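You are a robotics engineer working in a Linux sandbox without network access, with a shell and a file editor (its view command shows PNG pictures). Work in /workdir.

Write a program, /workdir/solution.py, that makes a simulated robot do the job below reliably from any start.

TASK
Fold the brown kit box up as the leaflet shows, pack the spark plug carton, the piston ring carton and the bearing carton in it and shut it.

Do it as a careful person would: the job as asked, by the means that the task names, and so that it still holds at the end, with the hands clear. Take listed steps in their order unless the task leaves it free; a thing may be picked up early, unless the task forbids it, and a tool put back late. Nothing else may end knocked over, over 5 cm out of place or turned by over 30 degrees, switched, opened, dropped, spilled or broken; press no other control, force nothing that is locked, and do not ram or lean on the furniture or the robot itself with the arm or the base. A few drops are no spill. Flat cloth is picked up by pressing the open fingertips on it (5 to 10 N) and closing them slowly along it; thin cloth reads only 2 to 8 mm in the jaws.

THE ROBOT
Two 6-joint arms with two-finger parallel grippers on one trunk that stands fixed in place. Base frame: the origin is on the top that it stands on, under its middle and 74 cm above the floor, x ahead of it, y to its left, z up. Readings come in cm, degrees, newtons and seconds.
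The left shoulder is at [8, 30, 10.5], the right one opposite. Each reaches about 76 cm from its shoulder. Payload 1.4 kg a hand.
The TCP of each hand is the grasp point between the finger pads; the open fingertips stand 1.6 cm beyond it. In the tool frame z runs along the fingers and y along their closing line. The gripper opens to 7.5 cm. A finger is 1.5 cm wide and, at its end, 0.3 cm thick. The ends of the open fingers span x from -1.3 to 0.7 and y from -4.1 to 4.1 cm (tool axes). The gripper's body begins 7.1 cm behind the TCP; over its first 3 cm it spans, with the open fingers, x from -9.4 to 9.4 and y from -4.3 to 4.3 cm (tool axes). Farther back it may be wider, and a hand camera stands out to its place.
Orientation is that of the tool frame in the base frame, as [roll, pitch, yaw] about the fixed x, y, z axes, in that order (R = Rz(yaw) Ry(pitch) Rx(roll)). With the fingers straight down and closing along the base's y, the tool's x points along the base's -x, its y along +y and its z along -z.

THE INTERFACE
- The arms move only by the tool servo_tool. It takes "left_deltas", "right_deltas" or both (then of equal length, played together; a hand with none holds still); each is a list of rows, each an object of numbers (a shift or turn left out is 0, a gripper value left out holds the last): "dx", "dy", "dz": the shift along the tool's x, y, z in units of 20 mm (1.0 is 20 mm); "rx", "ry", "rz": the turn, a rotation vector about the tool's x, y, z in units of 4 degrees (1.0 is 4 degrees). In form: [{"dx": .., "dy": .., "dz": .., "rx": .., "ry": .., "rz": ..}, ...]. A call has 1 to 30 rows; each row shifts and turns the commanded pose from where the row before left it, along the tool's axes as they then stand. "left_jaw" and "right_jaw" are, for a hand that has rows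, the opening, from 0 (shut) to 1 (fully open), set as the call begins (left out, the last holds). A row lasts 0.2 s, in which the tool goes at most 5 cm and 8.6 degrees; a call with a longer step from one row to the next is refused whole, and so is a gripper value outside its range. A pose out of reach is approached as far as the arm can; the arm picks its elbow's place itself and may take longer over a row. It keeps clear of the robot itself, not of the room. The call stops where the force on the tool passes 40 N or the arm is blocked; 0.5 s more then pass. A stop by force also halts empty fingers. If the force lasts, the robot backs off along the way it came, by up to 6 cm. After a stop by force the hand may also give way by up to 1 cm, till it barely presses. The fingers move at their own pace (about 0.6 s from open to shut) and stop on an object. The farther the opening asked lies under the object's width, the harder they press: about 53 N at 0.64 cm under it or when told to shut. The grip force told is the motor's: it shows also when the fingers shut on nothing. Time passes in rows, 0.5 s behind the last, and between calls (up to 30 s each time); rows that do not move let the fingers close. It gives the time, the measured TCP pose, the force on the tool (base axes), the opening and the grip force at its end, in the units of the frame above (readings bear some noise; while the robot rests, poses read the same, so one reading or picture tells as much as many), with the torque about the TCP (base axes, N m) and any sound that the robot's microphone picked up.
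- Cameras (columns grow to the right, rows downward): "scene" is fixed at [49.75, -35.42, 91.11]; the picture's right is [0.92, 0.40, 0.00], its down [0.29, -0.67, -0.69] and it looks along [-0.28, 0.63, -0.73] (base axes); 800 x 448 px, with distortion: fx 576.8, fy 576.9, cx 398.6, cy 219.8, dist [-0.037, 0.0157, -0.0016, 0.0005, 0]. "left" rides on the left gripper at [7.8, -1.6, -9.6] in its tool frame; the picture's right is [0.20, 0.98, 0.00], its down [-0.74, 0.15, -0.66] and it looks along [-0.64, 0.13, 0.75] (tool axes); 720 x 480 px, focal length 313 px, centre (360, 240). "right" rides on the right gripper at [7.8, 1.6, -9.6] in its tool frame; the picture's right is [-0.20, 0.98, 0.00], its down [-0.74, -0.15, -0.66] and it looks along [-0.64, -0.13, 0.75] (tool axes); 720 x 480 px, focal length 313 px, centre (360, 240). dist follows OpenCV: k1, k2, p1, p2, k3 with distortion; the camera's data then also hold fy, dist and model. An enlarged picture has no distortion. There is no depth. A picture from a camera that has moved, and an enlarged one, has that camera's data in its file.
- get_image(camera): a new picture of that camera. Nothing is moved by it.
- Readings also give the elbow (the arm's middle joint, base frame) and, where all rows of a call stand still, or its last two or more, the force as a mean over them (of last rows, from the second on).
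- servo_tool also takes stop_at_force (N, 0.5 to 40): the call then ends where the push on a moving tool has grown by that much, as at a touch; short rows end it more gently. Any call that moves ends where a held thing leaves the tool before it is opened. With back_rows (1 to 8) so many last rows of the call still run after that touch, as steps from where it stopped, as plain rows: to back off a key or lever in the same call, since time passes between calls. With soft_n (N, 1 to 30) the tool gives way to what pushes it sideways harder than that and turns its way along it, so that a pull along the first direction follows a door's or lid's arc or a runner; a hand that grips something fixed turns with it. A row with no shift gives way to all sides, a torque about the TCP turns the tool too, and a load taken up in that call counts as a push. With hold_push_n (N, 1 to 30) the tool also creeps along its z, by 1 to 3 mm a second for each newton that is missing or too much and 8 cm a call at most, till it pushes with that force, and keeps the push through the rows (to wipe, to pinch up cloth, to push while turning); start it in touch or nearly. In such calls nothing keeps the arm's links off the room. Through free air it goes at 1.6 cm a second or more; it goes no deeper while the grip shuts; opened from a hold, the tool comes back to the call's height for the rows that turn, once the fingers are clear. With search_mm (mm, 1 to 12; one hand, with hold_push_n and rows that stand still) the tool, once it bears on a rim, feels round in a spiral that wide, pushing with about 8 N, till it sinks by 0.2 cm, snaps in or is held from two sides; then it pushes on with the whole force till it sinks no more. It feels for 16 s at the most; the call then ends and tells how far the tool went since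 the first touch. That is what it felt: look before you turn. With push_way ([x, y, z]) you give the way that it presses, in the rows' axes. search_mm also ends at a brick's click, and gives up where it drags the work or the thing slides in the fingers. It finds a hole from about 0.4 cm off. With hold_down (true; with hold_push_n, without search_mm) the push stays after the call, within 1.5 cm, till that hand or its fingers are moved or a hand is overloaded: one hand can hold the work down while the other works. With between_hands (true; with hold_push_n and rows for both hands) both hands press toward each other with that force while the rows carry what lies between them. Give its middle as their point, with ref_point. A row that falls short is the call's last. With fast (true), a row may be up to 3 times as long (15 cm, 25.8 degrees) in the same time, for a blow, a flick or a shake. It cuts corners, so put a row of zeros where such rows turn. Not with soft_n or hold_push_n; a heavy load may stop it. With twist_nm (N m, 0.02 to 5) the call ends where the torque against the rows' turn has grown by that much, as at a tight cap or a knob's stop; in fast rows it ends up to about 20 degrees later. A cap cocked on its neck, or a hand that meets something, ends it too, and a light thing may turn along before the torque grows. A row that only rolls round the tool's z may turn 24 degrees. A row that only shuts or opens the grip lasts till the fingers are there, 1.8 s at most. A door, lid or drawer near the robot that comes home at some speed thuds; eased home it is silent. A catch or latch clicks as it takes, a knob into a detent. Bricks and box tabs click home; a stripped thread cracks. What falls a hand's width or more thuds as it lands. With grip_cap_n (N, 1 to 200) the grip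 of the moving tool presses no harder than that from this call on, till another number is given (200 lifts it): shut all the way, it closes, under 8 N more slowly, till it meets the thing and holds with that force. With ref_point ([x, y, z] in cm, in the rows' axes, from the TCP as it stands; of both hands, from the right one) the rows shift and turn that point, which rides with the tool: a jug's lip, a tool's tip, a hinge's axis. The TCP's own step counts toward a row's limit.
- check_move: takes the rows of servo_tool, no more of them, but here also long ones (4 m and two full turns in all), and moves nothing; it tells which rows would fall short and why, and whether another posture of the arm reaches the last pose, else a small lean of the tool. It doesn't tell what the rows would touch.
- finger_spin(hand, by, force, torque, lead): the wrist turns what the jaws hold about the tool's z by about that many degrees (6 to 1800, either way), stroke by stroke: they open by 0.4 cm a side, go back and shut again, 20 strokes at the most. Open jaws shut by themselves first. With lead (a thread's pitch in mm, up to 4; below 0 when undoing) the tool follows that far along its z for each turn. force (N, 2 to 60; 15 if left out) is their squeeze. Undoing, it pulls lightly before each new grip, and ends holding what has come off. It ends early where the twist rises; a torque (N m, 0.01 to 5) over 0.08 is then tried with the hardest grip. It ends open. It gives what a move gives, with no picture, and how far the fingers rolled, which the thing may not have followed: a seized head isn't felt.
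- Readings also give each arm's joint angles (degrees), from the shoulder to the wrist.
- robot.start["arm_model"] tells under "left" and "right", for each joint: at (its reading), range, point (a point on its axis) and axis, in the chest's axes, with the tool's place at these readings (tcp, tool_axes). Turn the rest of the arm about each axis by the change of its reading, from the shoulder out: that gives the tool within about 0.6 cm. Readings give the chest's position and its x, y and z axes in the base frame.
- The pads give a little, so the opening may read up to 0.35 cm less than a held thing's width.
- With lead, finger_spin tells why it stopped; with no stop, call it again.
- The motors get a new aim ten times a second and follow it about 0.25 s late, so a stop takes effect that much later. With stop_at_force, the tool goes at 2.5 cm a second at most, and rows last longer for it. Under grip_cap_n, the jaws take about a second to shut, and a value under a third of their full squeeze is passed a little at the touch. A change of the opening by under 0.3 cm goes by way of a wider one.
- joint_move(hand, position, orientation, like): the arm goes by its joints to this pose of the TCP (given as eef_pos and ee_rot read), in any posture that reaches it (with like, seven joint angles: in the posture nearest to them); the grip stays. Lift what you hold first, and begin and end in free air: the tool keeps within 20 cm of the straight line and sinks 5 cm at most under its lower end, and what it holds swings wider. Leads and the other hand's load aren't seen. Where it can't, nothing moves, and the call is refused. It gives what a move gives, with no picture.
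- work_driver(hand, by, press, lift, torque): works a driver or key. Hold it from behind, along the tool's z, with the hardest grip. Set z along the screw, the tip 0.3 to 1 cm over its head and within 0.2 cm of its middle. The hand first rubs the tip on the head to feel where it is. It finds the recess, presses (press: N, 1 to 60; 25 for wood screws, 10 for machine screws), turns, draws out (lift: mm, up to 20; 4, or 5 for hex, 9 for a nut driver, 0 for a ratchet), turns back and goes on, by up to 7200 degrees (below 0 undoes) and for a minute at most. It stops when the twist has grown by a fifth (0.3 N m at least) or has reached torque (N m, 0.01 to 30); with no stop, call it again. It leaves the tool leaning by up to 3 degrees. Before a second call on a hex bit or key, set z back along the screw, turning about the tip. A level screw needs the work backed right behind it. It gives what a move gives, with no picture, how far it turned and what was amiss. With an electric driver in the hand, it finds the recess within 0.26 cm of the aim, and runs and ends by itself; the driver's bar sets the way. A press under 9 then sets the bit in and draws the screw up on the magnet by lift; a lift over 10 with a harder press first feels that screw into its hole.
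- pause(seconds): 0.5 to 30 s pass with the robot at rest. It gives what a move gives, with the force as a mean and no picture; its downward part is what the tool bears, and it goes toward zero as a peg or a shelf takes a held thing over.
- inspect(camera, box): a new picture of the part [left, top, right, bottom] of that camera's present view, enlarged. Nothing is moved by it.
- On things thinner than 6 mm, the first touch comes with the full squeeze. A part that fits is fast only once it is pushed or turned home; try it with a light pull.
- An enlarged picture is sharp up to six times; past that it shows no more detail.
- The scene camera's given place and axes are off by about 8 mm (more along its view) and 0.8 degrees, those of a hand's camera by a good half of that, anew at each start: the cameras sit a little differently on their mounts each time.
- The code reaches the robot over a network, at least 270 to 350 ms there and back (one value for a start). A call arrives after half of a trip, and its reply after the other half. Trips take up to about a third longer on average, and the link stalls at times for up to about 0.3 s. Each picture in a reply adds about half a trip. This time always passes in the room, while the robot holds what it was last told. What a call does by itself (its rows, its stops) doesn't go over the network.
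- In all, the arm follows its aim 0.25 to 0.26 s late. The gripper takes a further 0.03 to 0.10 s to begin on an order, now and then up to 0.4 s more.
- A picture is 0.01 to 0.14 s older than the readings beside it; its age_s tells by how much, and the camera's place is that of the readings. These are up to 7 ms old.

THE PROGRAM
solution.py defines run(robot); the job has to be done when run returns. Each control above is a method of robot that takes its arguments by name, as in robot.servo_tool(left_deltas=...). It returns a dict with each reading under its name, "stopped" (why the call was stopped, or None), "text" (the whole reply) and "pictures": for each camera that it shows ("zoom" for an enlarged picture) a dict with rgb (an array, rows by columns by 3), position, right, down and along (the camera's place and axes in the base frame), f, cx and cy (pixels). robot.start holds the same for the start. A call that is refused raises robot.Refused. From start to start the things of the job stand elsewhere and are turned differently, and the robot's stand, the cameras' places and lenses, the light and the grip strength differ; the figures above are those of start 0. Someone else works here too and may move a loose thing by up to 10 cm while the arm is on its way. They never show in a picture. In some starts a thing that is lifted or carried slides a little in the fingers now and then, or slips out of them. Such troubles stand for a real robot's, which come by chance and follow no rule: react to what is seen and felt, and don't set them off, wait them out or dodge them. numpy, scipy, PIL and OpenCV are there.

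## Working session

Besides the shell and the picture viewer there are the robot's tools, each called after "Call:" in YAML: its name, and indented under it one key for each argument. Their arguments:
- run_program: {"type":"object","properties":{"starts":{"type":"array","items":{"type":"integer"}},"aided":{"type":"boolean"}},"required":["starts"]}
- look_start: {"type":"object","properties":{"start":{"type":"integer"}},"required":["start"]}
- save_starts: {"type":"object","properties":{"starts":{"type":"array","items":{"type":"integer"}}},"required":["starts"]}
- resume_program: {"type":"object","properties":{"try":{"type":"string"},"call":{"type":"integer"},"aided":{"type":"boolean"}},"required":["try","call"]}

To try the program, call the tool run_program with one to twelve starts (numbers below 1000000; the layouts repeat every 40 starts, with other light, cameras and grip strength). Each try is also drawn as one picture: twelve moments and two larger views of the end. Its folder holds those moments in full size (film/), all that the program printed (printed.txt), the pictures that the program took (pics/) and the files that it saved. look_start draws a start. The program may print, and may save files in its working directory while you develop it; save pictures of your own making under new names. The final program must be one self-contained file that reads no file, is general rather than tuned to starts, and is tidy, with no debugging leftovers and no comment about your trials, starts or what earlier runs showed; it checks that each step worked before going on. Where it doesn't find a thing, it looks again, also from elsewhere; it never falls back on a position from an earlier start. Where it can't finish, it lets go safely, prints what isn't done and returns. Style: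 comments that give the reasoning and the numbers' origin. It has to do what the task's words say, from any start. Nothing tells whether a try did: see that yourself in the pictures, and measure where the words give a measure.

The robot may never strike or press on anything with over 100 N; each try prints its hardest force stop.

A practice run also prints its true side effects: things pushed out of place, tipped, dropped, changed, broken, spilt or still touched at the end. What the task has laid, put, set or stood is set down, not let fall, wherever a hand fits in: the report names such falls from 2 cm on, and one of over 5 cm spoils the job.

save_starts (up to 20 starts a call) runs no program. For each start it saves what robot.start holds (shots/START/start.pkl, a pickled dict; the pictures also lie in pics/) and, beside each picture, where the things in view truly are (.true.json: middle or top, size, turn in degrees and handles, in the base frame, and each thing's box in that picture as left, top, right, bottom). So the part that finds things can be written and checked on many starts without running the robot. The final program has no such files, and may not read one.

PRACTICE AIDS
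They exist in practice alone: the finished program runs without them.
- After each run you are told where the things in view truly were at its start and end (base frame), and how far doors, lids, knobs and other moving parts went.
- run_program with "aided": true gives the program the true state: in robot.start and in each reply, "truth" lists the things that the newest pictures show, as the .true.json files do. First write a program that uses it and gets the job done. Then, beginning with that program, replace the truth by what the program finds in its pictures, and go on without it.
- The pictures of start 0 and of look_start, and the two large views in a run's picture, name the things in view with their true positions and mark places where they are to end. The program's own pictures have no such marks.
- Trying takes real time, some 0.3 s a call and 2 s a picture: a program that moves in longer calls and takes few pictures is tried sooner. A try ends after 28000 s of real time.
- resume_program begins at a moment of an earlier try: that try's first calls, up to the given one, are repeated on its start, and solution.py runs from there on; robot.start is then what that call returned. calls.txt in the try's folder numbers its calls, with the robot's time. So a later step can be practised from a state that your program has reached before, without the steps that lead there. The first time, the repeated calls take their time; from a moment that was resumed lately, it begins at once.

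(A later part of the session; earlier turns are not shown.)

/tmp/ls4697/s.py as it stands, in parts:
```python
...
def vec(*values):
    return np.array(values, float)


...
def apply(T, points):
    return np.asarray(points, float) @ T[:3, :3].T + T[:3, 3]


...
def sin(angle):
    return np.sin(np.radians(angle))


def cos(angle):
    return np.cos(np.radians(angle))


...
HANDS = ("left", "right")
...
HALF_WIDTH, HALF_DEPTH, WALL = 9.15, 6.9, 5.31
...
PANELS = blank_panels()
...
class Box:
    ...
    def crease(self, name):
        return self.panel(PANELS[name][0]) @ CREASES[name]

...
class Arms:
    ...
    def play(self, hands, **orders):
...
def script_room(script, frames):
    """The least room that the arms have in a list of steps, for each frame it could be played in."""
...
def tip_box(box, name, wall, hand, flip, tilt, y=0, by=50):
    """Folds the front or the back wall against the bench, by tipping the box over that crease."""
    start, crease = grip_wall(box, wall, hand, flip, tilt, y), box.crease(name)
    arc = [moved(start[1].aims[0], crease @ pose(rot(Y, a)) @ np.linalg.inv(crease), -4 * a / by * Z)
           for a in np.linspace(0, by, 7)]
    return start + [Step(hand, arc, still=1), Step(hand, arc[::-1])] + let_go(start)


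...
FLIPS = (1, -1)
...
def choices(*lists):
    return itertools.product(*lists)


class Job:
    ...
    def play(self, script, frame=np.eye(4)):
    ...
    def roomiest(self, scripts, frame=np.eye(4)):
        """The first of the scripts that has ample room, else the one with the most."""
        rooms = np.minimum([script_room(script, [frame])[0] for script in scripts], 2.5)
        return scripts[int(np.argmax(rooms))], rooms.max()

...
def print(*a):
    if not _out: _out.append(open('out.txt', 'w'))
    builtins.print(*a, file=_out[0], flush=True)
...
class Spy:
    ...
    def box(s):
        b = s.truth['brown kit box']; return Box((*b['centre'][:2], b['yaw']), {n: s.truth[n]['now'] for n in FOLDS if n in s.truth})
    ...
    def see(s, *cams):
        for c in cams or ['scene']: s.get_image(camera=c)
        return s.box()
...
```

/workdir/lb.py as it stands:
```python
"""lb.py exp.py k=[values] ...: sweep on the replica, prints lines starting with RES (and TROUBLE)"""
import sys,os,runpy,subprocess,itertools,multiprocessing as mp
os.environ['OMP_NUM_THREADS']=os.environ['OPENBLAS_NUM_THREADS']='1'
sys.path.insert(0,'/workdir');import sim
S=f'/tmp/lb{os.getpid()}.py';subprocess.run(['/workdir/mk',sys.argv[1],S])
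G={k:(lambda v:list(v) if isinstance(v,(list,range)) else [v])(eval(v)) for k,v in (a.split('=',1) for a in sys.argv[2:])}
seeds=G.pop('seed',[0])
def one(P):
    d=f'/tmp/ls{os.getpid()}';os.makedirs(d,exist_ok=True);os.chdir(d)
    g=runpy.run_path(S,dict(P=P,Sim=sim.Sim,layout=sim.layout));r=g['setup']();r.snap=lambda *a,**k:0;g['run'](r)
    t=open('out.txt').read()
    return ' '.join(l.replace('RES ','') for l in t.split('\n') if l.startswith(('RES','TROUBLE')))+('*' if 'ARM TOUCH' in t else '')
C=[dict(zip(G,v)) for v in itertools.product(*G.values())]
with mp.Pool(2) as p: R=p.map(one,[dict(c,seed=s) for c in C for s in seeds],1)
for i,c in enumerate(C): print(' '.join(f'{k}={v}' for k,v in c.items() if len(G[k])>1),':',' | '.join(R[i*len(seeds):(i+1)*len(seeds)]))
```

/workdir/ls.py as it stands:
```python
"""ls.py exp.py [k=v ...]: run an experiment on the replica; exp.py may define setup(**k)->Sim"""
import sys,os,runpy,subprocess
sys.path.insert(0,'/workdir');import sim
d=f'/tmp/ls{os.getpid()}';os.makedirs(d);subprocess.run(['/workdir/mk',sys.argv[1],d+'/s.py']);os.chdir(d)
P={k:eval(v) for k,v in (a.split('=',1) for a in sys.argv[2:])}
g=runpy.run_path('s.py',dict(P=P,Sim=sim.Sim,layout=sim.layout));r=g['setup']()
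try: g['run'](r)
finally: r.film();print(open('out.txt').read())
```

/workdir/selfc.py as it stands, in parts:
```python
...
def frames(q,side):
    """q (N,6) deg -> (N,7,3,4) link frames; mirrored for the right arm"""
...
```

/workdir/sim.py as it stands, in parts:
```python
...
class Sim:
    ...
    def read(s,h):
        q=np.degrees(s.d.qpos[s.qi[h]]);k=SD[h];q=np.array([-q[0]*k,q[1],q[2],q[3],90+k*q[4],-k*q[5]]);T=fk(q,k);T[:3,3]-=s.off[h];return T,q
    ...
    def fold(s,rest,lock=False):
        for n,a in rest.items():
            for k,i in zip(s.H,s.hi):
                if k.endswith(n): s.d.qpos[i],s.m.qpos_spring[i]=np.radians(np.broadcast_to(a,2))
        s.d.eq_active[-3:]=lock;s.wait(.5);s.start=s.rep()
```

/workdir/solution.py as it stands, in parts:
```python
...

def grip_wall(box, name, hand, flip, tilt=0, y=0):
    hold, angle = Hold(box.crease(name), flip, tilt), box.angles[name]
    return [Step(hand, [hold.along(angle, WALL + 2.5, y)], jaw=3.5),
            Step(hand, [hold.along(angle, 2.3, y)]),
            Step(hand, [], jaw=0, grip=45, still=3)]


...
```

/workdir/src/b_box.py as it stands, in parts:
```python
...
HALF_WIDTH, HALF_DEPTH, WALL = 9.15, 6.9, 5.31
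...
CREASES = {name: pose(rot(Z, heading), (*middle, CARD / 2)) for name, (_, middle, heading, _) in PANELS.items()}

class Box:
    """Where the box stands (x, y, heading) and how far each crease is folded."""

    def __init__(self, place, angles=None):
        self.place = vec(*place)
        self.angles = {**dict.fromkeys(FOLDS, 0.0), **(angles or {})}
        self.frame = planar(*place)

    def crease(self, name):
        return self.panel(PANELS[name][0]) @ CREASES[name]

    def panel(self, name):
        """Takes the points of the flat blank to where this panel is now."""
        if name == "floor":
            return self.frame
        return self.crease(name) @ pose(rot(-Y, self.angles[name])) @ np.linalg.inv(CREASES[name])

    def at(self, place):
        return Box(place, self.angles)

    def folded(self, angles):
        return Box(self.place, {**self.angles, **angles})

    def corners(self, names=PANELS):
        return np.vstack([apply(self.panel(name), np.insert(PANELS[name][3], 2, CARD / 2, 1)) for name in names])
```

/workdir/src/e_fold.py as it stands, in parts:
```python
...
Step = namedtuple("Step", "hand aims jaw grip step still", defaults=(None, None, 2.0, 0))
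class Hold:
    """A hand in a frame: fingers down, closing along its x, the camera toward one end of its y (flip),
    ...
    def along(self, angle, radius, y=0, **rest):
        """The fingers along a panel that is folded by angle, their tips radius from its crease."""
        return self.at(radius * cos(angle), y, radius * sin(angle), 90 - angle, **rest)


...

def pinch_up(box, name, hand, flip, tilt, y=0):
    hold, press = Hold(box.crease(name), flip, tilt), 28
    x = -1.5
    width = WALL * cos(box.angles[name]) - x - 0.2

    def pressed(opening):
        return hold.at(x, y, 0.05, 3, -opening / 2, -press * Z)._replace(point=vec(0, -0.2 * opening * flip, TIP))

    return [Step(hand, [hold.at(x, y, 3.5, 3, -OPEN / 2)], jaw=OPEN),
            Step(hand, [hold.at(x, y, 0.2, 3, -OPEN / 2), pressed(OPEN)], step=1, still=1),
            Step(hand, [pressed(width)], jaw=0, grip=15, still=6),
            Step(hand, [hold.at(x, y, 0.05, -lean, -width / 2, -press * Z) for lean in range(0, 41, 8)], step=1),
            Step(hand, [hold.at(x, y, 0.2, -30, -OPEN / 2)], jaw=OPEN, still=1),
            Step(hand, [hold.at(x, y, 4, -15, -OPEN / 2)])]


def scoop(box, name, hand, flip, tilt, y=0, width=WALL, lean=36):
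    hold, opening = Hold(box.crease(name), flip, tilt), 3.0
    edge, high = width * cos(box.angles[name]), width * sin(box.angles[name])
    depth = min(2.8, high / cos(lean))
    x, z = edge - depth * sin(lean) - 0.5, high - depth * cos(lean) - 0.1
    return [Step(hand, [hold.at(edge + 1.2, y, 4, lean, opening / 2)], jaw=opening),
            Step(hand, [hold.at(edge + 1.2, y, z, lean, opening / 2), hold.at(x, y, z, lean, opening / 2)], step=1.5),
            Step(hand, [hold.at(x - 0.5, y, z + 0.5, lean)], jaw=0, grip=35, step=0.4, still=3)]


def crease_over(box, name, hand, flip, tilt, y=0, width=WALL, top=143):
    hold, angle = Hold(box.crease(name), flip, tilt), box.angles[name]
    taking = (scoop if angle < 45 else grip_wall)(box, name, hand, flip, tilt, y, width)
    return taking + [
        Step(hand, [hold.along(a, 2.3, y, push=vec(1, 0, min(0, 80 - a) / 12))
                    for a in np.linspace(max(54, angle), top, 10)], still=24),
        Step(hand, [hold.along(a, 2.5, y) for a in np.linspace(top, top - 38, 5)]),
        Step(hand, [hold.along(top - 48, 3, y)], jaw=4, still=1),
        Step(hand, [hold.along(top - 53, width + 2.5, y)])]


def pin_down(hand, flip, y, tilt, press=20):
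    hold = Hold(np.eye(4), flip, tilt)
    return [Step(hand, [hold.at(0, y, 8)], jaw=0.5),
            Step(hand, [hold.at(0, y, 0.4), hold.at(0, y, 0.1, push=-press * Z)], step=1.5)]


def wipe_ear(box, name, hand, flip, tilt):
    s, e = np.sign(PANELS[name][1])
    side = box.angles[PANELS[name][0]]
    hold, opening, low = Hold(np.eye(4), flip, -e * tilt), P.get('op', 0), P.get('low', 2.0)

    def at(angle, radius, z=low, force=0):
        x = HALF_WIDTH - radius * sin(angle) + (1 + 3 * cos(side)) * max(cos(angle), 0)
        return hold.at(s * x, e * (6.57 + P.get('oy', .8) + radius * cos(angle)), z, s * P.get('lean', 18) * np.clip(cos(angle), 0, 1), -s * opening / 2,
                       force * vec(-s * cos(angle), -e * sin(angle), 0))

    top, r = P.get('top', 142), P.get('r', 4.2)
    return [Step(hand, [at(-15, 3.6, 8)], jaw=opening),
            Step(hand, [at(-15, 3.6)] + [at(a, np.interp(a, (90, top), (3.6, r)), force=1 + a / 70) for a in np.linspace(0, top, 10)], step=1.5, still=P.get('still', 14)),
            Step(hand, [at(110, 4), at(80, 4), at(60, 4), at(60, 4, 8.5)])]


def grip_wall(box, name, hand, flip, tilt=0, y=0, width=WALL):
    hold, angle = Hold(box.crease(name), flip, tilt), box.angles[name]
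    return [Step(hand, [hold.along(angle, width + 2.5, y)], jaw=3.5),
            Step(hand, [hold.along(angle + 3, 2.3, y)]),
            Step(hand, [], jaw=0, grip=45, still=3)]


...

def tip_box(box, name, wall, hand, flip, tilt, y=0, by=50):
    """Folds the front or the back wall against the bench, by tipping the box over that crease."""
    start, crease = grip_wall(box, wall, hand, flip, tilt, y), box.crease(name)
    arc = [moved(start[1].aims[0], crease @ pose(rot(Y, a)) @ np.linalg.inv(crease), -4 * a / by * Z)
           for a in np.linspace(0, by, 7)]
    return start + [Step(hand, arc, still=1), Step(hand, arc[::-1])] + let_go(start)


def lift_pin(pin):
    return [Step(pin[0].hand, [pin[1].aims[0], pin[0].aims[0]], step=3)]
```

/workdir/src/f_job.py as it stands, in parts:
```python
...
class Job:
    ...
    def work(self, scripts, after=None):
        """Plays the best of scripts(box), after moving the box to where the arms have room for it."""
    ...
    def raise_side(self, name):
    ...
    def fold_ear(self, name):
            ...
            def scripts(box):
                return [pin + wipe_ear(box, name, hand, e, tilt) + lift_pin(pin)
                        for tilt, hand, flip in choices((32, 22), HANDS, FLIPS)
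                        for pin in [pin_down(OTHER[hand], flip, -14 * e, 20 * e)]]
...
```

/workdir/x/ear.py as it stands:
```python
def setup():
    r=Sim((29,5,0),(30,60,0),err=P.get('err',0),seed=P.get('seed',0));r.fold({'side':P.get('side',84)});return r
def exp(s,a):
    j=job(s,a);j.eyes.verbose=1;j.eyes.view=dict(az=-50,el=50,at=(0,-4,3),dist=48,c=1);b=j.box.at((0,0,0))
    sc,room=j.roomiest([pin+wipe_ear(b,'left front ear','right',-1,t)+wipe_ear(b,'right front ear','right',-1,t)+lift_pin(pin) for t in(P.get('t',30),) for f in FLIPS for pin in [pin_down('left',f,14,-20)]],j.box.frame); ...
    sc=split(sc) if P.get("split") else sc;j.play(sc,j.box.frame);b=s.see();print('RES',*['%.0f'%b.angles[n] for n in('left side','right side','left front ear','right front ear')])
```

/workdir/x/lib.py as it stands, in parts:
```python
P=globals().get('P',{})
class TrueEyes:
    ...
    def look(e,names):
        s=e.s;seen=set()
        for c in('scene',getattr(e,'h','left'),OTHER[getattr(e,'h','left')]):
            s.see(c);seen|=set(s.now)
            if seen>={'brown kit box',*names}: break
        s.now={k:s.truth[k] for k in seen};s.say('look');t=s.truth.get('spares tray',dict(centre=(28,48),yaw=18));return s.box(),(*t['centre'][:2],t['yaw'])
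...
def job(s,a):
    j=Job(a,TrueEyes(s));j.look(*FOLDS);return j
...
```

View /workdir/v/a.png

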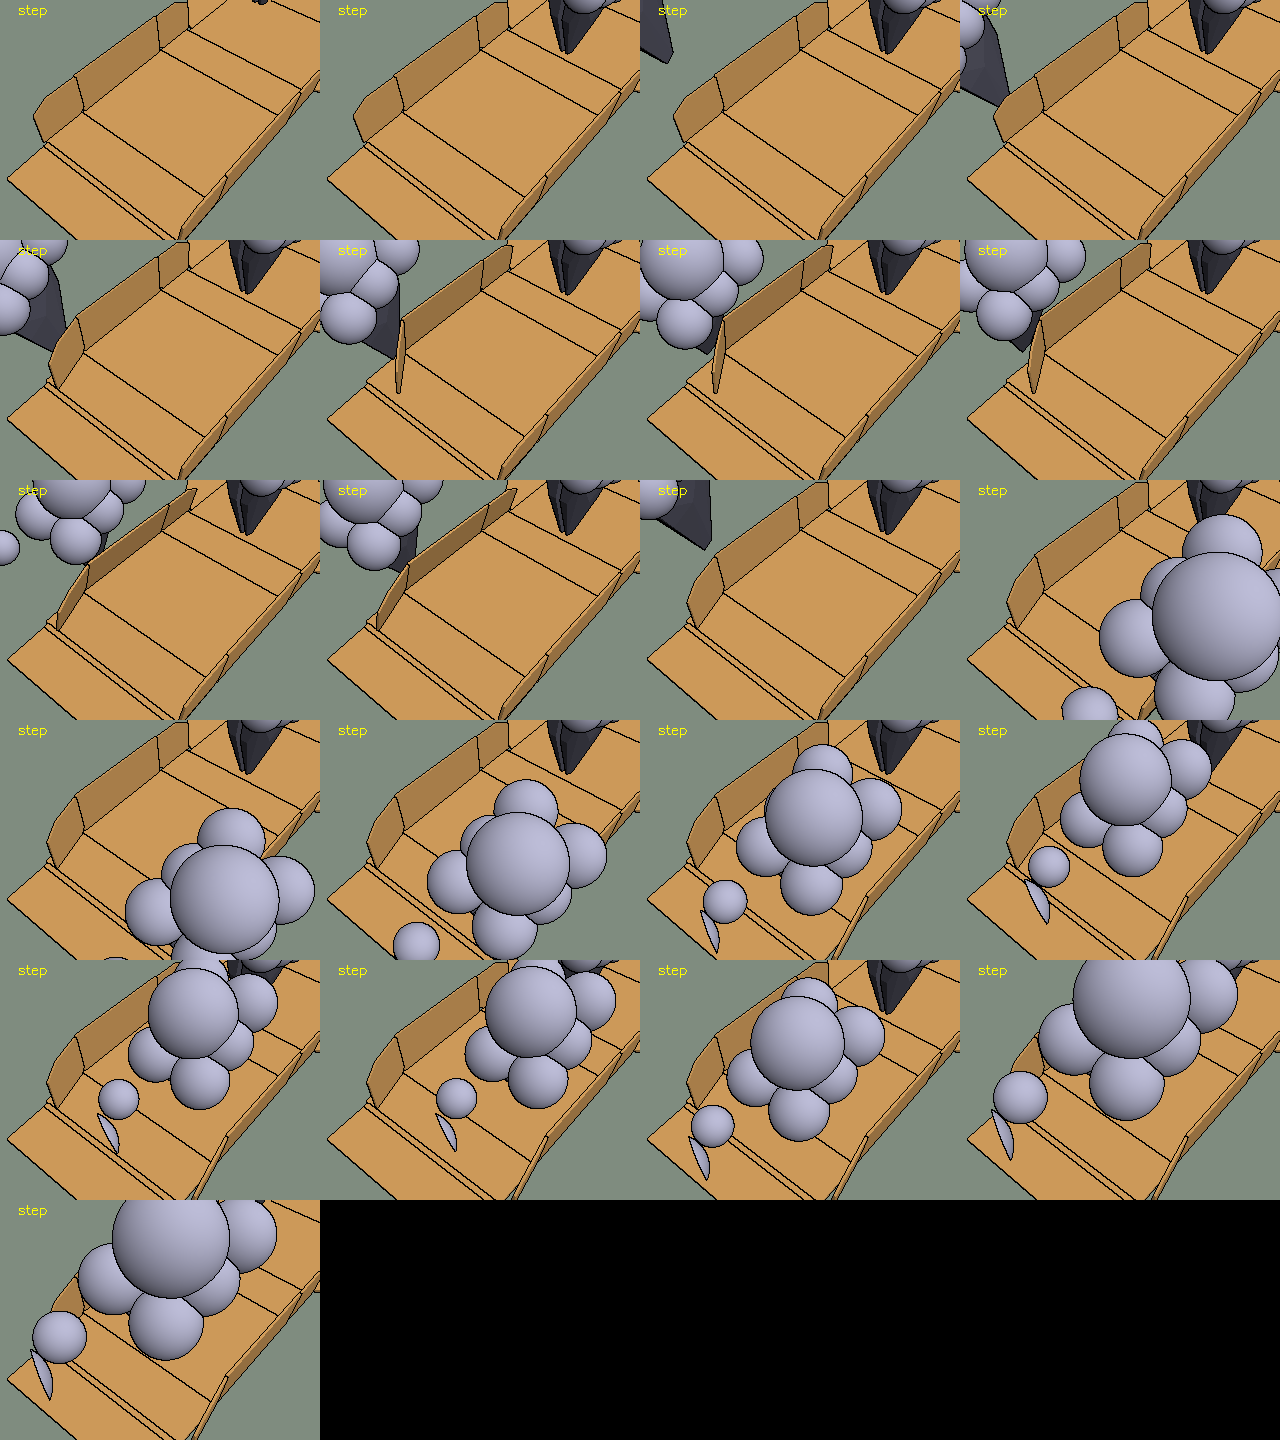

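```bash
cd /workdir && python3 - <<'E'
s=open('src/e_fold.py').read()
a=s.index('def wipe_ear');b=s.index('def grip_wall')
s=s[:a]+'''def wipe_ear(box, name, hand, flip, tilt):
    s, e = np.sign(PANELS[name][1])
    side = box.angles[PANELS[name][0]]
    hold, radius = Hold(np.eye(4), flip, -e * tilt), P.get('r', 4.2)

    def at(angle, z=1.8, force=0):
        x = HALF_WIDTH - radius * sin(angle) + (1 + 3 * cos(side)) * max(cos(angle), 0)
        return hold.at(s * x, e * (6.9 + radius * cos(angle)), z, s * P.get('lean', 12) * max(cos(angle), 0),
                       push=force * vec(-s * cos(angle), -e * sin(angle), 0))

    return [Step(hand, [at(-25, 8)], jaw=0),
            Step(hand, [at(-25)] + [at(a, force=1 + a / 80) for a in np.linspace(0, P.get('top', 138), 10)], step=1.5, still=12),
            Step(hand, [at(110), at(80), at(60), at(60, 8.5)])]


'''+s[b:]
open('src/e_fold.py','w').write(s)
E
time python3 lb.py x/ear.py 'lean=[0,12]' 't=[34,42]' err=.35 'seed=range(6)'
```

```text
lean=0 t=34 : 83 83 86 88 | 83 83 87 86 | 84 83 13 -4 | 83 83 88 87 | 84 85 85 87 | 83 84 85 87
lean=0 t=42 : 84 85 87 89 | 83 84 91 89 | 83 84 94 88 | 84 85 88 88 | 85 85 84 88 | 83 83 88 92
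lean=12 t=34 : 83 83 86 88 | 85 84 69 86 | 85 84 48 84 | 83 83 88 87 | 83 83 85 88 | 84 83 55 88
lean=12 t=42 : 84 85 86 90 | 83 84 91 90 | 83 84 94 88 | 83 85 88 89 | 85 85 84 87 | 83 83 89 92
real	1m43.740s
user	3m17.811s
sys	0m0.137s
```

```bash
cd /workdir && cat > x/tip.py <<'E'
def setup():
    r=Sim((29,0,0),(30,60,0),err=P.get('err',0),seed=P.get('seed',0));r.fold({'side':84,'ear':82});return r
def exp(s,a):
    j=job(s,a);j.eyes.verbose=1;j.eyes.view=dict(az=-20,el=20,at=(0,0,3),dist=68,c=1);b=j.box.at((0,0,0))
    for n in('front wall','back wall'):
        o=list(choices(('left side','right side'),HANDS,FLIPS,(0,-20,20,-40,40)))
        r=[script_room(tip_box(b,n,*w),[j.box.frame])[0] for w in o];print([(w,round(v,1)) for w,v in zip(o,r) if v>1])
        j.play(tip_box(j.box.at((0,0,0)),n,*o[int(np.argmax(r))]),j.box.frame);j.look()
    b=s.see();print('RES',*['%.0f'%b.angles[n] for n in('left side','right side','front wall','wall top','inner wall','back wall','lid')])
E
python3 ls.py x/tip.py | ./fl
```

```text
1 look | [29.0,0.0,0.1] 0  rfe=82 lfe=82 ls=84 rs=84 
[((left side, right, 1, 0), np.float64(4.5)), ((left side, right, 1, -20), np.float64(2.5)), ((right side, right, -1, 20), np.float64(3.2)), ((right side, right, -1, 40), np.float64(2.1))]
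2  r[-10.2,0.0,8.1] F[-0.4,2.9,3.2] o3.5 | [29.0,0.0,0.1] 0  lfe=82 ls=84 rfe=82 rs=84 {}
3  r[-9.4,-0.3,2.3] F[-0.3,2.6,2.5] o3.5 | [29.0,0.0,0.1] 0  lfe=82 ls=84 rfe=82 rs=84 {}
4  r[-9.2,-0.1,2.1] F[1.0,2.8,1.5] o-0.01 | [29.0,0.1,0.3] 0 1 lfe=82 ls=87 rfe=82 rs=84 bw=-2 {left side/A: 19.1, left side/B: 9.9}
5  r[-9.1,-0.2,5.3] F[1.1,1.9,1.9] o0.08 | [28.3,-5.8,5.0] -2 33 lfe=83 ls=88 rfe=82 rs=84 iw=4 wt=5 fw=24 lid=-2 bw=-5 {base/B: 25.8, left side/A: 45.3, left side/B: 70.2}
6  r[-9.2,0.1,2.1] F[-1.5,-5.6,-2.5] o-0.02 | [28.9,0.2,1.8] 0 10 lfe=82 ls=87 rfe=82 rs=84 fw=11 lid=4 bw=6 {left side/A: 42.0, left side/B: 42.0}
7  r[-9.3,-0.2,2.2] F[-1.4,-4.9,-1.8] o3.0 | [29.0,0.0,0.2] -1  lfe=82 ls=85 rfe=82 rs=84 fw=11 {}
8  r[-9.9,0.1,8.1] F[0.5,-2.5,-2.9] o3.0 | [29.0,0.0,0.2] -1  lfe=82 ls=85 rfe=82 rs=84 fw=11 {}
9 look | [29.0,0.0,0.2] -1  fw=11 rfe=82 lfe=82 ls=85 rs=84 
[((left side, left, -1, 0), np.float64(4.6)), ((left side, left, -1, 20), np.float64(2.7)), ((right side, left, 1, -20), np.float64(3.1)), ((right side, left, 1, -40), np.float64(1.9))]
11  r[-10.1,-0.0,8.1] F[-0.1,-3.5,3.1] o3.5 | [29.0,0.0,0.2] -1  lfe=82 ls=85 rfe=82 rs=84 fw=11 {}
12  r[-9.4,0.3,2.3] F[-0.3,-2.6,2.5] o3.5 | [29.0,0.0,0.2] -1  lfe=82 ls=85 rfe=82 rs=84 fw=12 {}
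13  r[-9.2,0.2,2.1] F[0.8,-2.2,1.3] o-0.01 | [29.0,-0.3,0.3] -1 1 lfe=82 ls=88 rfe=82 rs=84 fw=11 bw=-2 {left finger1/left side: 10.0, left finger-1/left side: 18.9}
14  r[-9.2,0.3,5.2] F[1.4,-2.4,2.5] o0.27 | [28.4,5.8,4.7] 1 30 lfe=82 ls=89 rfe=82 rs=84 fw=11 lid=10 bw=19 {left finger1/left side: 42.0, left finger-1/left side: 42.0, back wall/left back ear: 0.5}
15  r[-9.2,0.2,2.1] F[-1.5,5.5,-2.6] o0.27 | [29.0,-0.4,1.6] 0 10 lfe=82 ls=86 rfe=82 rs=84 fw=11 bw=4 {left finger1/left side: 42.1, left finger-1/left side: 42.0}
16  r[-9.3,0.5,2.2] F[-1.4,5.1,-1.9] o3.0 | [29.0,-0.3,0.1] 0  lfe=82 ls=84 rfe=82 rs=84 fw=10 bw=2 {}
17  r[-9.8,0.2,8.1] F[0.5,2.5,-2.9] o3.0 | [29.0,-0.3,0.1] 0  lfe=82 ls=84 rfe=82 rs=84 fw=10 bw=2 {}
18 look | [29.0,-0.3,0.1] 0  bw=2 fw=10 rfe=82 lfe=82 ls=84 rs=84 
RES 84 84 10 -0 -0 2 -0
clock 34.399999999996076
```

```bash
cd /workdir && python3 - <<'E'
s=open('src/e_fold.py').read()
s=s.replace("P.get('r', 4.2)","4.2").replace("""z, s * P.get('lean', 12) * max(cos(angle), 0),
""","""z,
""").replace("P.get('top', 138)","131")
a=s.index('def tip_box');b=s.index('def lift_pin')
s=s[:a]+'''def tip_box(box, name, hand, flip, tilt, y, by=56):
    """Folds the front or the back wall against the bench, by tipping the box over that crease at an ear."""
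    hold, back = Hold(box.crease(name), flip, tilt), -0.2
    arc = [hold.along(90 - a, 2.3, y, finger=-back, push=-7 * np.sqrt(a / by) * Z) for a in np.linspace(0, by, 8)]
    return [Step(hand, [hold.at(back, y, 8)], jaw=3.5),
            Step(hand, arc[:1]),
            Step(hand, [], jaw=0, grip=45, still=2),
            Step(hand, arc, still=6),
            Step(hand, [aim._replace(force=0 * Z) for aim in arc[-2::-1]]),
            Step(hand, [], jaw=3.0, still=1),
            Step(hand, [hold.at(back, y, 8)])]


'''+s[b:]
open('src/e_fold.py','w').write(s)
E
sed -i "s/o=list(choices(.*/o=list(choices(HANDS,FLIPS,(0,-20,20),(-6,6)))/" x/tip.py; python3 ls.py x/tip.py | ./fl
```

```text
1 look | [29.0,0.0,0.1] 0  lfe=82 rfe=82 rs=84 ls=84 
[((right, -1, 0, -6), np.float64(4.5)), ((right, -1, 0, 6), np.float64(2.6)), ((right, -1, -20, -6), np.float64(1.2)), ((right, -1, 20, -6), np.float64(1.1)), ((right, -1, 20, 6), np.float64(7.7))]
2  r[6.3,-6.5,8.5] F[4.0,5.2,3.2] o3.5 | [29.0,0.0,0.1] 0  lfe=82 ls=84 rfe=82 rs=84 {}
3  r[6.0,-6.8,2.3] F[0.6,2.2,2.5] o3.5 | [29.0,0.0,0.1] 0  lfe=82 ls=84 rfe=82 rs=84 {}
4  r[6.3,-6.8,2.4] F[0.6,0.7,1.2] o0.05 | [30.0,0.8,0.2] -5  lfe=82 ls=84 rfe=86 rs=85 {A/rfe: 56.5, B/rfe: 62.7}
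5  r[9.9,-7.9,0.9] F[0.0,0.9,4.6] o-0.02 | [40.9,2.3,0.9] -75 6 lfe=82 ls=84 rfe=14 rs=36 fw=8 lf=2 lid=3 bw=-12 {A/rfe: 1.8, B/rfe: 2.7}
6  r[8.6,-7.1,3.7] F[-0.3,-4.2,1.2] o-0.0 | [33.2,5.2,0.9] -31 6 lfe=82 ls=84 rfe=58 rs=71 fw=10 bw=6 {A/rfe: 4.3, B/rfe: 16.0}
7  r[11.9,-8.5,2.9] F[1.0,0.8,1.8] o3.0 | [30.4,7.1,0.1] -32  lfe=82 ls=84 rfe=30 rs=40 fw=9 {}
8  r[11.9,-8.5,8.7] F[0.4,-2.1,-3.0] o3.0 | [30.3,7.1,0.2] -32  lfe=82 ls=84 rfe=28 rs=40 fw=10 {}
9 look | [30.3,7.1,0.2] -32  lfe=82 fw=10 rfe=28 rs=40 ls=84 
[((left, 1, -20, 6), np.float64(5.9))]
10  r[-5.5,6.6,8.5] F[3.9,1.0,3.3] o3.5 | [30.3,7.1,0.2] -32  lfe=82 ls=84 rfe=28 rs=40 fw=10 {}
11  r[-5.9,6.6,2.4] F[0.1,1.0,3.1] o3.5 | [30.3,7.1,0.2] -32  lfe=82 ls=84 rfe=28 rs=40 fw=10 {}
12  r[-5.6,7.1,2.6] F[0.1,0.6,2.5] o-0.01 | [28.7,6.4,0.2] -41  lfe=82 ls=85 rfe=27 rs=38 fw=10 {left back ear/left finger1: 10.4, left back ear/left finger-1: 19.9}
  ! 13 ["ARM TOUCH {(iw, right6): 0.9}"]
13  r[-5.9,7.0,1.7] F[-1.3,1.1,8.6] o0.25 | [28.3,8.8,5.7] -55 54 lfe=82 ls=76 rfe=13 rs=21 wt=-2 fw=-27 bw=54 {left back ear/left finger1: 12.6, left back ear/left finger-1: 7.0}
  ! 14 ["ARM TOUCH {(iw, right6): 0.4}"]
14  r[-5.9,8.5,3.0] F[2.0,1.8,1.8] o-0.01 | [24.7,5.7,0.3] -61 1 lfe=82 ls=89 rfe=14 rs=20 fw=-3 bw=3 {left back ear/left finger1: 20.8, left back ear/left finger-1: 11.1}
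15  r[-6.2,8.7,3.0] F[0.8,1.4,1.5] o3.0 | [24.2,6.2,0.5] -65 3 lfe=82 ls=78 rfe=14 rs=20 fw=-7 bw=3 {}
16  r[-6.1,8.8,8.6] F[-0.4,0.5,-3.1] o3.0 | [24.2,6.2,0.5] -65 3 lfe=82 ls=78 rfe=14 rs=20 fw=-6 bw=3 {}
17 look | [24.2,6.2,0.5] -65 3 bw=3 lfe=82 fw=-6 rfe=14 rs=20 ls=78 
RES 78 20 -6 1 1 3 -1
clock 30.03999999999423
```

```bash
cd /workdir && python3 - <<'E'
s=open('src/e_fold.py').read()
a=s.index('def tip_box');b=s.index('def lift_pin')
s=s[:a]+s[b:]
s=s.replace('''def pinch_up(box, name, hand, flip, tilt, y=0):
    hold, press = Hold(box.crease(name), flip, tilt), 28
    x = -1.5
    width = WALL * cos''','''def pinch_up(box, name, hand, flip, tilt, y=0):
    hold, press = Hold(box.crease(name), flip, tilt), 28
    x = -1.5
    width = WIDTHS[name] * cos''')
s=s.replace('''y=0, width=WALL, lean=36):
    hold, opening = Hold(box.crease(name), flip, tilt), 3.0
    edge, high = width * cos(box.angles[name]), width * sin(box.angles[name])
''','''y=0, lean=36):
    hold, opening = Hold(CREASES[name], flip, tilt), 3.0
    edge, _, high = apply(np.linalg.inv(CREASES[name]) @ box.panel(name) @ CREASES[name], WIDTHS[name] * X)
''')
s=s.replace('''y=0, width=WALL, top=143):
    hold, angle = Hold(box.crease(name), flip, tilt), box.angles[name]''','''y=0, top=143):
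    hold, angle, width = Hold(box.crease(name), flip, tilt), box.angles[name], WIDTHS[name]''').replace('tilt, y, width)','tilt, y)')
s=s.replace('tilt=0, y=0, width=WALL):','tilt=0, y=0):').replace('hold.along(angle, width + 2.5, y)','hold.along(angle, WIDTHS[name] + 2.5, y)')
s+='''

def on_inner_wall(wall, curl, along, off=0):
    """A point of the inner wall in the frame of the front wall's crease; curl is the sum of the two upper creases."""
    parts = ((WALL, wall), (WIDTHS["wall top"], wall + curl / 2), (along, wall + curl), (off, wall + curl - 90))
    return sum(length * vec(cos(angle), 0, sin(angle)) for length, angle in parts)


def lead_front(box, hand, flip, tilt):
    hold, wall, curl = Hold(CREASES["front wall"], flip, tilt), P.get('lw', 55), P.get('lc', 60)

    def at(wall, curl, along=2.9):
        return hold.at(*on_inner_wall(wall, curl, along), 90 - wall - curl)

    return scoop(box, "inner wall", hand, flip, tilt) + [
        Step(hand, [at(*angles) for angles in np.linspace((5, 50), (wall, curl), 6)], still=8),
        Step(hand, [at(0.75 * wall, 0.75 * curl), at(0.5 * wall, 0.5 * curl)]),
        Step(hand, [], jaw=3, still=1),
        Step(hand, [at(0.5 * wall, 0.5 * curl, 7.5)])]


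def roll(box, hand, flip, tilt=0):
    hold, wall, curl = Hold(CREASES["front wall"], flip, tilt), box.angles["front wall"], box.curl()
    w = P.get('w', 4.8)

    def on(wall, curl, opening, along=P.get('s', 3.1), off=0, extra=0 * Z):
        push = P.get('g', 1) * (1 + curl / 28) * (off == 0) * vec(-sin(wall + curl), 0, cos(wall + curl))
        lean = np.clip(120 - (wall + curl) / 2, 0, 52)
        return hold.at(*on_inner_wall(wall, curl, along, off + 0.2), lean, -opening / 2, push + extra)

    return [Step(hand, [on(wall, curl, 0, 7.5, 1.2)], jaw=0),
            Step(hand, [on(wall, curl, 0, off=1.6), on(max(wall, 38), max(curl, 15), 0), on(52, 40, 0)]),
            Step(hand, [on(54, 42, w)], jaw=w, step=0.8),
            Step(hand, [on(62, 55, w), on(72, 80, w), on(82, 100, w)]),
            Step(hand, [on(88, 120, w, extra=-4 * X)], step=1),
            Step(hand, [on(90, 145, 3.2, extra=-8 * X - 2 * Z)], jaw=3.2, grip=40, step=1),
            Step(hand, [hold.at(-0.4, 0, 2.2, -3, push=vec(-4, 0, -3))], jaw=0.3, step=0.7, still=2),
            Step(hand, [hold.at(-0.3, 0, 2.3)], jaw=3, still=2),
            Step(hand, [hold.at(-0.3, 0, 8.5)])]
'''
open('src/e_fold.py','w').write(s)
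s=open('src/b_box.py').read()
s=s.replace('''

class Box:''','''WIDTHS = {name: max((outline - vec(*middle)) @ vec(cos(heading), sin(heading)))
          for name, (_, middle, heading, outline) in PANELS.items()}


class Box:''').replace('''    def corners(''','''    def curl(self):
        return self.angles["wall top"] + self.angles["inner wall"]

    def corners(''')
open('src/b_box.py','w').write(s)
E
cat > x/roll.py <<'E'
def setup():
    r=Sim((28,4,0),(30,60,0),err=P.get('err',0),seed=P.get('seed',0),mu=P.get('mu',.5),kc=P.get('kc',.02));r.fold({'side':P.get('side',83),'ear':P.get('ear',82)});return r
def exp(s,a):
    j=job(s,a);j.eyes.verbose=1;j.eyes.view=dict(az=-8,el=14,at=(0,-9,5),dist=48,c=1)
    def do(f):
        sc,room=j.roomiest(f(j.box.at((0,0,0))),j.box.frame);print(room);j.play(sc,j.box.frame);j.look()
    do(lambda b:[pinch_up(b,'inner wall','right',f,0) for f in FLIPS])
    do(lambda b:[pin_down('left',f,4,-35,25)+lead_front(b,'right',f2,0)+roll(b.folded({'front wall':25,'wall top':13,'inner wall':13}),'right',f2) for f in FLIPS for f2 in FLIPS])
    b=s.see();print('RES',*['ok'] if 'click' in a.heard else ['%.0f'%b.angles[n] for n in('front wall','wall top','inner wall','left side','left front ear')])
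    if s.local: del s.r.frames[:8]
E
python3 ls.py x/roll.py | ./fl
```

```text
1 look | [28.0,4.0,0.1] 0  lfe=82 rs=83 ls=83 rfe=82 
1.2737427540103177
2  r[-0.6,-15.3,3.2] F[1.4,1.2,2.1] o7.5 | [28.0,4.0,0.1] 0  lfe=82 ls=83 rfe=82 rs=83 {}
3  r[-0.4,-15.2,0.2] F[0.7,3.3,32.7] o7.47 | [28.0,4.0,0.1] 0  lfe=82 ls=83 rfe=82 rs=83 {fw/A: 10.3}
4  r[-0.4,-14.8,0.2] F[-5.0,-6.0,30.2] o6.41 | [28.0,3.5,0.1] 0  lfe=82 ls=84 rfe=82 rs=82 {fw/A: 32.1, iw/B: 16.7}
5  r[-0.4,-15.0,2.5] F[-7.9,-11.6,26.0] o3.81 | [28.5,4.3,0.1] 0  lfe=82 ls=83 rfe=81 rs=86 iw=38 wt=8 {iw/A: 12.9, iw/B: 14.9}
6  r[-1.5,-15.8,2.6] F[3.7,6.5,1.7] o7.5 | [29.3,5.0,0.2] 0  lfe=82 ls=82 rfe=82 rs=84 iw=14 wt=2 {}
7  r[-1.3,-16.1,5.5] F[3.6,4.8,3.1] o7.5 | [29.3,5.0,0.2] 0  lfe=82 ls=82 rfe=82 rs=84 iw=14 wt=2 {}
8 look | [29.3,5.0,0.2] 0  lfe=82 wt=2 rs=84 ls=82 iw=14 rfe=82 
-3.5267426086411575
9  r[-0.0,3.5,8.5] F[4.7,-1.1,3.0] o0.5 | [29.3,5.0,0.1] 0  lfe=82 ls=83 rfe=82 rs=84 iw=14 wt=2 {}
10  r[-0.6,3.8,0.6] F[1.5,1.4,32.1] o0.5 | [29.3,5.0,0.1] 0  lfe=82 ls=83 rfe=82 rs=84 iw=14 wt=2 {}
11  r[-0.6,-17.9,5.0] F[1.1,0.6,2.1] o3.0 | [29.3,5.0,0.1] 0  lfe=82 ls=83 rfe=82 rs=84 iw=14 wt=2 {}
12  r[0.1,-15.5,1.0] F[-0.3,-4.0,4.6] o3.0 | [29.3,5.0,0.1] 0  lfe=81 ls=83 rfe=82 rs=84 iw=16 wt=4 {iw/B: 1.0}
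13  r[0.2,-14.3,2.0] F[0.0,0.8,5.2] o0.25 | [29.4,4.9,0.1] 0  lfe=82 ls=83 rfe=82 rs=84 iw=31 wt=18 {iw/A: 35.9, iw/B: 33.1}
  ! 14 [right hand out of reach, TIGHT right row 10 q[ 49.  39.  63.  93. 103.  50.] joint,reach,own [-1.3  4.6 14.3] apart 6.0]
TROUBLE a pose was out of reach
clock 29.959999999994274
```

```bash
cd /workdir && sed -i 's/Sim((28,4,0)/Sim((27,-1,0)/' x/roll.py; python3 ls.py x/roll.py lc=45 | ./fl | tail -22
```

```text
10  r[-0.5,3.9,0.6] F[1.6,0.6,32.1] o0.5 | [28.3,-0.1,0.1] 1  lfe=82 ls=83 rfe=83 rs=84 iw=17 wt=2 {}
11  r[-0.5,-17.6,5.0] F[1.1,0.4,2.1] o3.0 | [28.3,-0.2,0.1] 1  lfe=81 ls=83 rfe=83 rs=84 iw=17 wt=2 {}
12  r[-0.1,-15.1,1.0] F[3.6,-4.1,3.7] o3.01 | [28.3,-0.2,0.1] 1  lfe=81 ls=83 rfe=83 rs=84 iw=18 wt=4 {iw/B: 0.3}
13  r[0.1,-14.0,1.7] F[-0.5,0.4,4.6] o0.23 | [28.3,-0.4,0.1] 1  lfe=82 ls=82 rfe=82 rs=84 iw=32 wt=17 {iw/A: 27.6, iw/B: 28.5}
14  r[-0.0,-9.8,6.8] F[-0.8,0.2,-5.8] o-0.01 | [28.6,0.8,0.6] 1 4 lfe=83 ls=83 rfe=83 rs=82 iw=25 wt=16 fw=54 bw=4 {iw/A: 17.8, iw/B: 6.6}
15  r[-0.1,-12.1,5.1] F[1.0,9.5,-3.0] o0.24 | [28.8,-1.1,0.8] 0 5 lfe=82 ls=83 rfe=82 rs=83 iw=13 wt=3 fw=28 bw=6 {iw/A: 37.6, iw/B: 35.6}
16  r[-0.4,-12.7,4.8] F[0.1,1.9,-2.8] o3.0 | [28.8,-1.3,0.1] 0  lfe=82 ls=83 rfe=82 rs=83 iw=17 wt=8 fw=26 {}
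17  r[0.1,-15.7,8.8] F[-0.8,2.5,-3.4] o3.0 | [28.8,-1.3,0.1] 0  lfe=82 ls=83 rfe=82 rs=83 iw=17 wt=8 fw=26 {}
18  r[-0.2,-17.0,7.4] F[1.5,1.9,1.0] o-0.02 | [28.8,-1.3,0.1] 0  lfe=82 ls=83 rfe=82 rs=83 iw=17 wt=8 fw=26 {}
19  r[-0.6,-9.5,7.6] F[-0.1,-4.7,-3.6] o-0.02 | [28.8,-1.3,0.1] 0  lfe=84 ls=82 rfe=84 rs=82 iw=25 wt=18 fw=59 {iw/A: 2.1}
20  r[-0.5,-10.3,6.4] F[0.2,-1.2,4.6] o4.79 | [28.8,-1.3,0.1] 0  lfe=83 ls=82 rfe=83 rs=82 iw=31 wt=28 fw=55 {iw/A: 2.5}
21  r[-0.5,-5.6,4.5] F[-4.1,-5.8,3.6] o4.8 | [28.9,-1.3,0.1] 0  lfe=89 ls=84 rfe=89 rs=84 iw=46 wt=54 fw=86 {fw/lfe: 0.5, iw/lfe: 1.0, iw/rfe: 0.6, iw/A: 5.1}
22  r[-0.4,-4.9,3.9] F[-4.2,-6.8,3.7] o4.8 | [28.8,-1.3,0.1] 0  lfe=94 ls=86 rfe=94 rs=86 iw=51 wt=59 fw=90 {lfe/wt: 1.9, iw/lfe: 1.4, rfe/wt: 1.2, iw/A: 4.8}
23  r[-0.5,-5.4,3.4] F[-3.4,-9.7,5.7] o3.23 | [28.9,-1.2,0.1] 0  lfe=93 ls=88 rfe=93 rs=88 iw=68 wt=67 fw=90 {fw/lfe: 0.3, lfe/wt: 4.1, iw/lfe: 2.6, fw/rfe: 0.5, rfe/wt: 2.4, iw/rfe: 0.7, fw/B: 4.6, iw/A: 6.2}
  ! 24 [sound: click]
24  r[-0.5,-6.7,3.3] F[-4.0,-14.6,6.5] o1.05 | [28.9,-1.1,0.1] 0  lfe=90 ls=90 rfe=90 rs=90 iw=90 wt=90 fw=90 {fw/lfe: 0.3, lfe/wt: 0.4, fw/rfe: 0.6, rfe/wt: 2.3, fw/B: 38.6, iw/A: 33.1}
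25  r[-0.5,-6.0,2.6] F[3.9,4.9,1.7] o3.0 | [28.8,-1.1,0.1] 0  lfe=90 ls=90 rfe=90 rs=90 iw=90 wt=90 fw=90 {fw/lfe: 0.4, lfe/wt: 0.9, fw/rfe: 0.5, rfe/wt: 1.8}
26  r[-0.0,-5.6,8.8] F[-2.2,-0.7,-3.1] o3.0 | [28.8,-1.1,0.1] 0  lfe=90 ls=90 rfe=90 rs=90 iw=90 wt=90 fw=90 {fw/lfe: 0.4, lfe/wt: 0.8, fw/rfe: 0.5, rfe/wt: 1.7}
27 look | [28.8,-1.1,0.1] 0  rs=90 fw=90 rfe=90 wt=90 ls=90 lfe=90 iw=90 
RES ok
clock 48.64000000001348
```

```bash
cd /workdir
sed -i "s/P.get('lc', 60)/P.get('lc', 45)/" src/e_fold.py; sed -i 's/choices((32, 22), HANDS, FLIPS)/choices((42,), HANDS, FLIPS)/' src/f_job.py
cat > x/r5.py <<'E'
def setup():
    r=Sim((28,-7,0),(28.5,48,18));r.fold({'side':74});return r
def exp(s,a):
    j=job(s,a)
    for n in('left side','right side'): j.raise_side(n)
    for n in('left back ear','right back ear','left front ear','right front ear'): j.fold_ear(n)
    j.work(lambda b:[pinch_up(b,'inner wall',h,f,0) for f in FLIPS for h in HANDS]);j.look('inner wall','wall top')
E
time python3 ls.py x/r5.py | cut -c1-200; ./mk x/r5.py
```

```text
1 look | [28.0,-7.0,0.1] 0  ls=74 rs=74 
goal [28. -7. 10.] [4.63] here 1.1
8 look | [27.7,-7.2,0.2] 11  ls=75 rs=74 
17 look | [28.9,-7.4,0.2] 11  lbe=-5 lfe=-5 ls=81 rs=74 
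goal [28. -7. 20.] [4.1] here 0.3
24 look | [27.8,-7.0,0.2] 20  lbe=-5 lfe=-5 ls=81 rs=74 
33 look | [26.9,-7.5,0.2] 20  rfe=-6 lbe=-5 lfe=-5 rbe=-7 ls=81 rs=82 
goal [28. -7. 10.] [3.55] here 0.5
40 look | [27.9,-7.2,0.2] 10  rfe=-7 lbe=-5 lfe=-5 rbe=-7 ls=81 rs=82 
47 look | [28.0,-7.2,0.1] 11  rfe=-6 lbe=82 lfe=-6 rbe=-7 ls=81 rs=82 
54 look | [28.1,-7.1,0.1] 11  rfe=-7 lbe=82 lfe=-6 rbe=86 ls=81 rs=83 
62 look | [28.2,-7.1,0.1] 11  rfe=-7 lbe=82 lfe=83 rbe=85 ls=82 rs=82 
69 look | [28.2,-7.1,0.1] 11  rfe=84 lbe=82 lfe=83 rbe=86 ls=82 rs=83 
77 look | [29.3,-6.0,0.2] 11  rfe=84 lbe=81 lfe=83 iw=15 rbe=85 wt=2 ls=81 rs=83 
clock 155.76000000001562

real	0m41.291s
user	0m40.575s
sys	0m0.896s
```

Call:
resume_program:
  try: "027_start15"
  call: 72
  aided: true

```text
start 15: the program ran to its end; ended at 377 s after 87 calls; force stops 0; side effects: kit tray was pushed out of place; picture: runs/031_start15/film.png
truly, at the start (base frame, cm): brown kit box middle [27.0, -10.2, 0.2], turned 138.0 degrees; spark plug carton middle [29.8, 34.4, 1.5], turned 13.0 degrees; brown kit box inside top [26.8, -10.3, 0.3], turned 138.0 degrees; piston ring carton middle [31.6, 26.9, 1.3], turned 13.0 degrees; bearing carton middle [33.6, 18.7, 1.4], turned 13.0 degrees; spares tray middle [31.7, 26.5, 0.5], turned 13.0 degrees; brown kit box left back ear middle [29.3, -25.2, 0.2], turned to 0.0 degrees (shut 90.0, open 0.0); brown kit box left side middle [35.7, -18.2, 0.2], turned to -0.0 degrees (shut 90.0, open 0.0); brown kit box left lid wing middle [22.1, -31.4, 0.2], turned to 0.0 degrees (shut 90.0, open 0.0); brown kit box left front ear middle [42.1, -11.1, 0.2], turned to -0.0 degrees (shut 90.0, open 0.0); brown kit box back wall middle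 [20.5, -17.3, 0.2], turned to -0.0 degrees (shut 90.0, open 0.0); brown kit box lid middle [14.4, -24.0, 0.2], turned to 0.0 degrees (shut 90.0, open 0.0); brown kit box front wall middle [33.4, -3.1, 0.2], turned to -0.0 degrees (shut 90.0, open 0.0); brown kit box inner wall middle [37.4, 1.3, 0.2], turned to 0.0 degrees (shut 90.0, open 0.0); brown kit box right front ear middle [24.6, 4.7, 0.2], turned to -0.0 degrees (shut 90.0, open 0.0); brown kit box wall top middle [35.4, -0.9, 0.2], turned to -0.0 degrees (shut 90.0, open 0.0)
truly, at the end (base frame, cm): brown kit box middle [28.1, -6.2, 0.2], turned 7.0 degrees; spark plug carton middle [26.0, 55.6, 1.5], turned 18.0 degrees; brown kit box inside top [28.1, -6.1, 0.3], turned 7.0 degrees; piston ring carton middle [28.4, 48.2, 1.3], turned 18.0 degrees; bearing carton middle [30.9, 40.2, 1.4], turned 18.0 degrees; brown kit box inner wall middle [30.0, -21.5, 0.9], turned to 13.2 degrees (shut 90.0, open 0.0); brown kit box wall top middle [29.6, -18.7, 0.2], turned to 2.1 degrees (shut 90.0, open 0.0); brown kit box front wall middle [29.3, -15.7, 0.2], turned to -0.1 degrees (shut 90.0, open 0.0); brown kit box right front ear middle [36.3, -12.1, 3.7], turned to 84.1 degrees (shut 90.0, open 0.0); brown kit box left front ear middle [21.9, -14.1, 3.5], turned to 80.4 degrees (shut 90.0, open 0.0); brown kit box right side middle [38.2, -5.0, 2.6], turned to 67.5 degrees (shut 90.0, open 0.0); brown kit box left side middle [18.2, -7.4, 2.7], turned to 73.1 degrees (shut 90.0, open 0.0); spares tray middle [28.5, 47.9, 0.5], turned 18.0 degrees; brown kit box right back ear middle [34.7, 1.8, 3.7], turned to 79.1 degrees (shut 90.0, open 0.0); brown kit box left back ear middle [20.1, 0.0, 3.5], turned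 to 79.7 degrees (shut 90.0, open 0.0); brown kit box lid flap middle [24.8, 20.8, 0.2], turned to 0.2 degrees (shut 90.0, open 0.0)
truly, parts that move: brown kit box left back ear turns from 90 (shut) to 0 (open) degrees: 0 at the start, -8.2 to 143.8 on the way, 79.7 at the end; brown kit box left side turns from 90 (shut) to 0 (open) degrees: -0 at the start, -0 to 140.1 on the way, 73.1 at the end; brown kit box left lid wing turns from 90 (shut) to 0 (open) degrees: 0 at the start, 0 to 0.6 on the way, 0.5 at the end; brown kit box left front ear turns from 90 (shut) to 0 (open) degrees: -0 at the start, -8 to 144.8 on the way, 80.4 at the end; brown kit box back wall turns from 90 (shut) to 0 (open) degrees: -0 at the start, -7.3 to 0.4 on the way, 0 at the end; brown kit box lid turns from 90 (shut) to 0 (open) degrees: 0 at the start, -0.1 to 5.2 on the way, 0 at the end; brown kit box front wall turns from 90 (shut) to 0 (open) degrees: -0 at the start, -0.4 to 2 on the way, -0.1 at the end; brown kit box inner wall turns from 90 (shut) to 0 (open) degrees: 0 at the start, 0 to 35.3 on the way, 13.2 at the end
```

```bash
cd /workdir; ./pr | cut -c1-200; tail -3 $(ls -d runs/* | tail -1)/calls.txt
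```

```text
3 look | [28.1,-6.9,0.2] 0.0  rs=74 ls=73 
goal [28. -7. 10.] [4.4] here 1.0
11 look | [27.5,-7.1,0.2] 10.0  rs=73 ls=76 
20 look | [27.1,-7.3,0.2] 10.0  rs=73 ls=82 
goal [28. -7. 20.] [3.77] here 0.9
27 look | [27.4,-7.2,0.2] 19.0  rs=73 ls=82 
36 look | [26.6,-7.4,0.2] 18.0  rs=84 ls=81 
goal [28. -7. 10.] [3.57] here 0.5
43 look | [27.2,-7.4,0.2] 10.0  rs=84 ls=82 
50 look | [28.3,-7.3,0.2] 7.0  rs=83 ls=82 lbe=14 
57 look | [28.3,-7.3,0.2] 7.0  rs=83 ls=72 lbe=80 
64 look | [28.3,-7.3,0.2] 7.0  rs=73 lbe=80 rbe=80 
72 look | [28.3,-7.3,0.2] 7.0  ls=73 lbe=80 lfe=81 rbe=80 
79 look | [28.3,-7.3,0.2] 7.0  rfe=84 rs=72 lbe=80 lfe=81 rbe=80 
87 look | [28.1,-6.2,0.2] 7.0  wt=2 rfe=84 rs=68 ls=73 lbe=80 lfe=80 iw=13 rbe=79 
clock 376.9
157 375.5 s servo_tool
158 376.9 s servo_tool
159 377.2 s get_image
```

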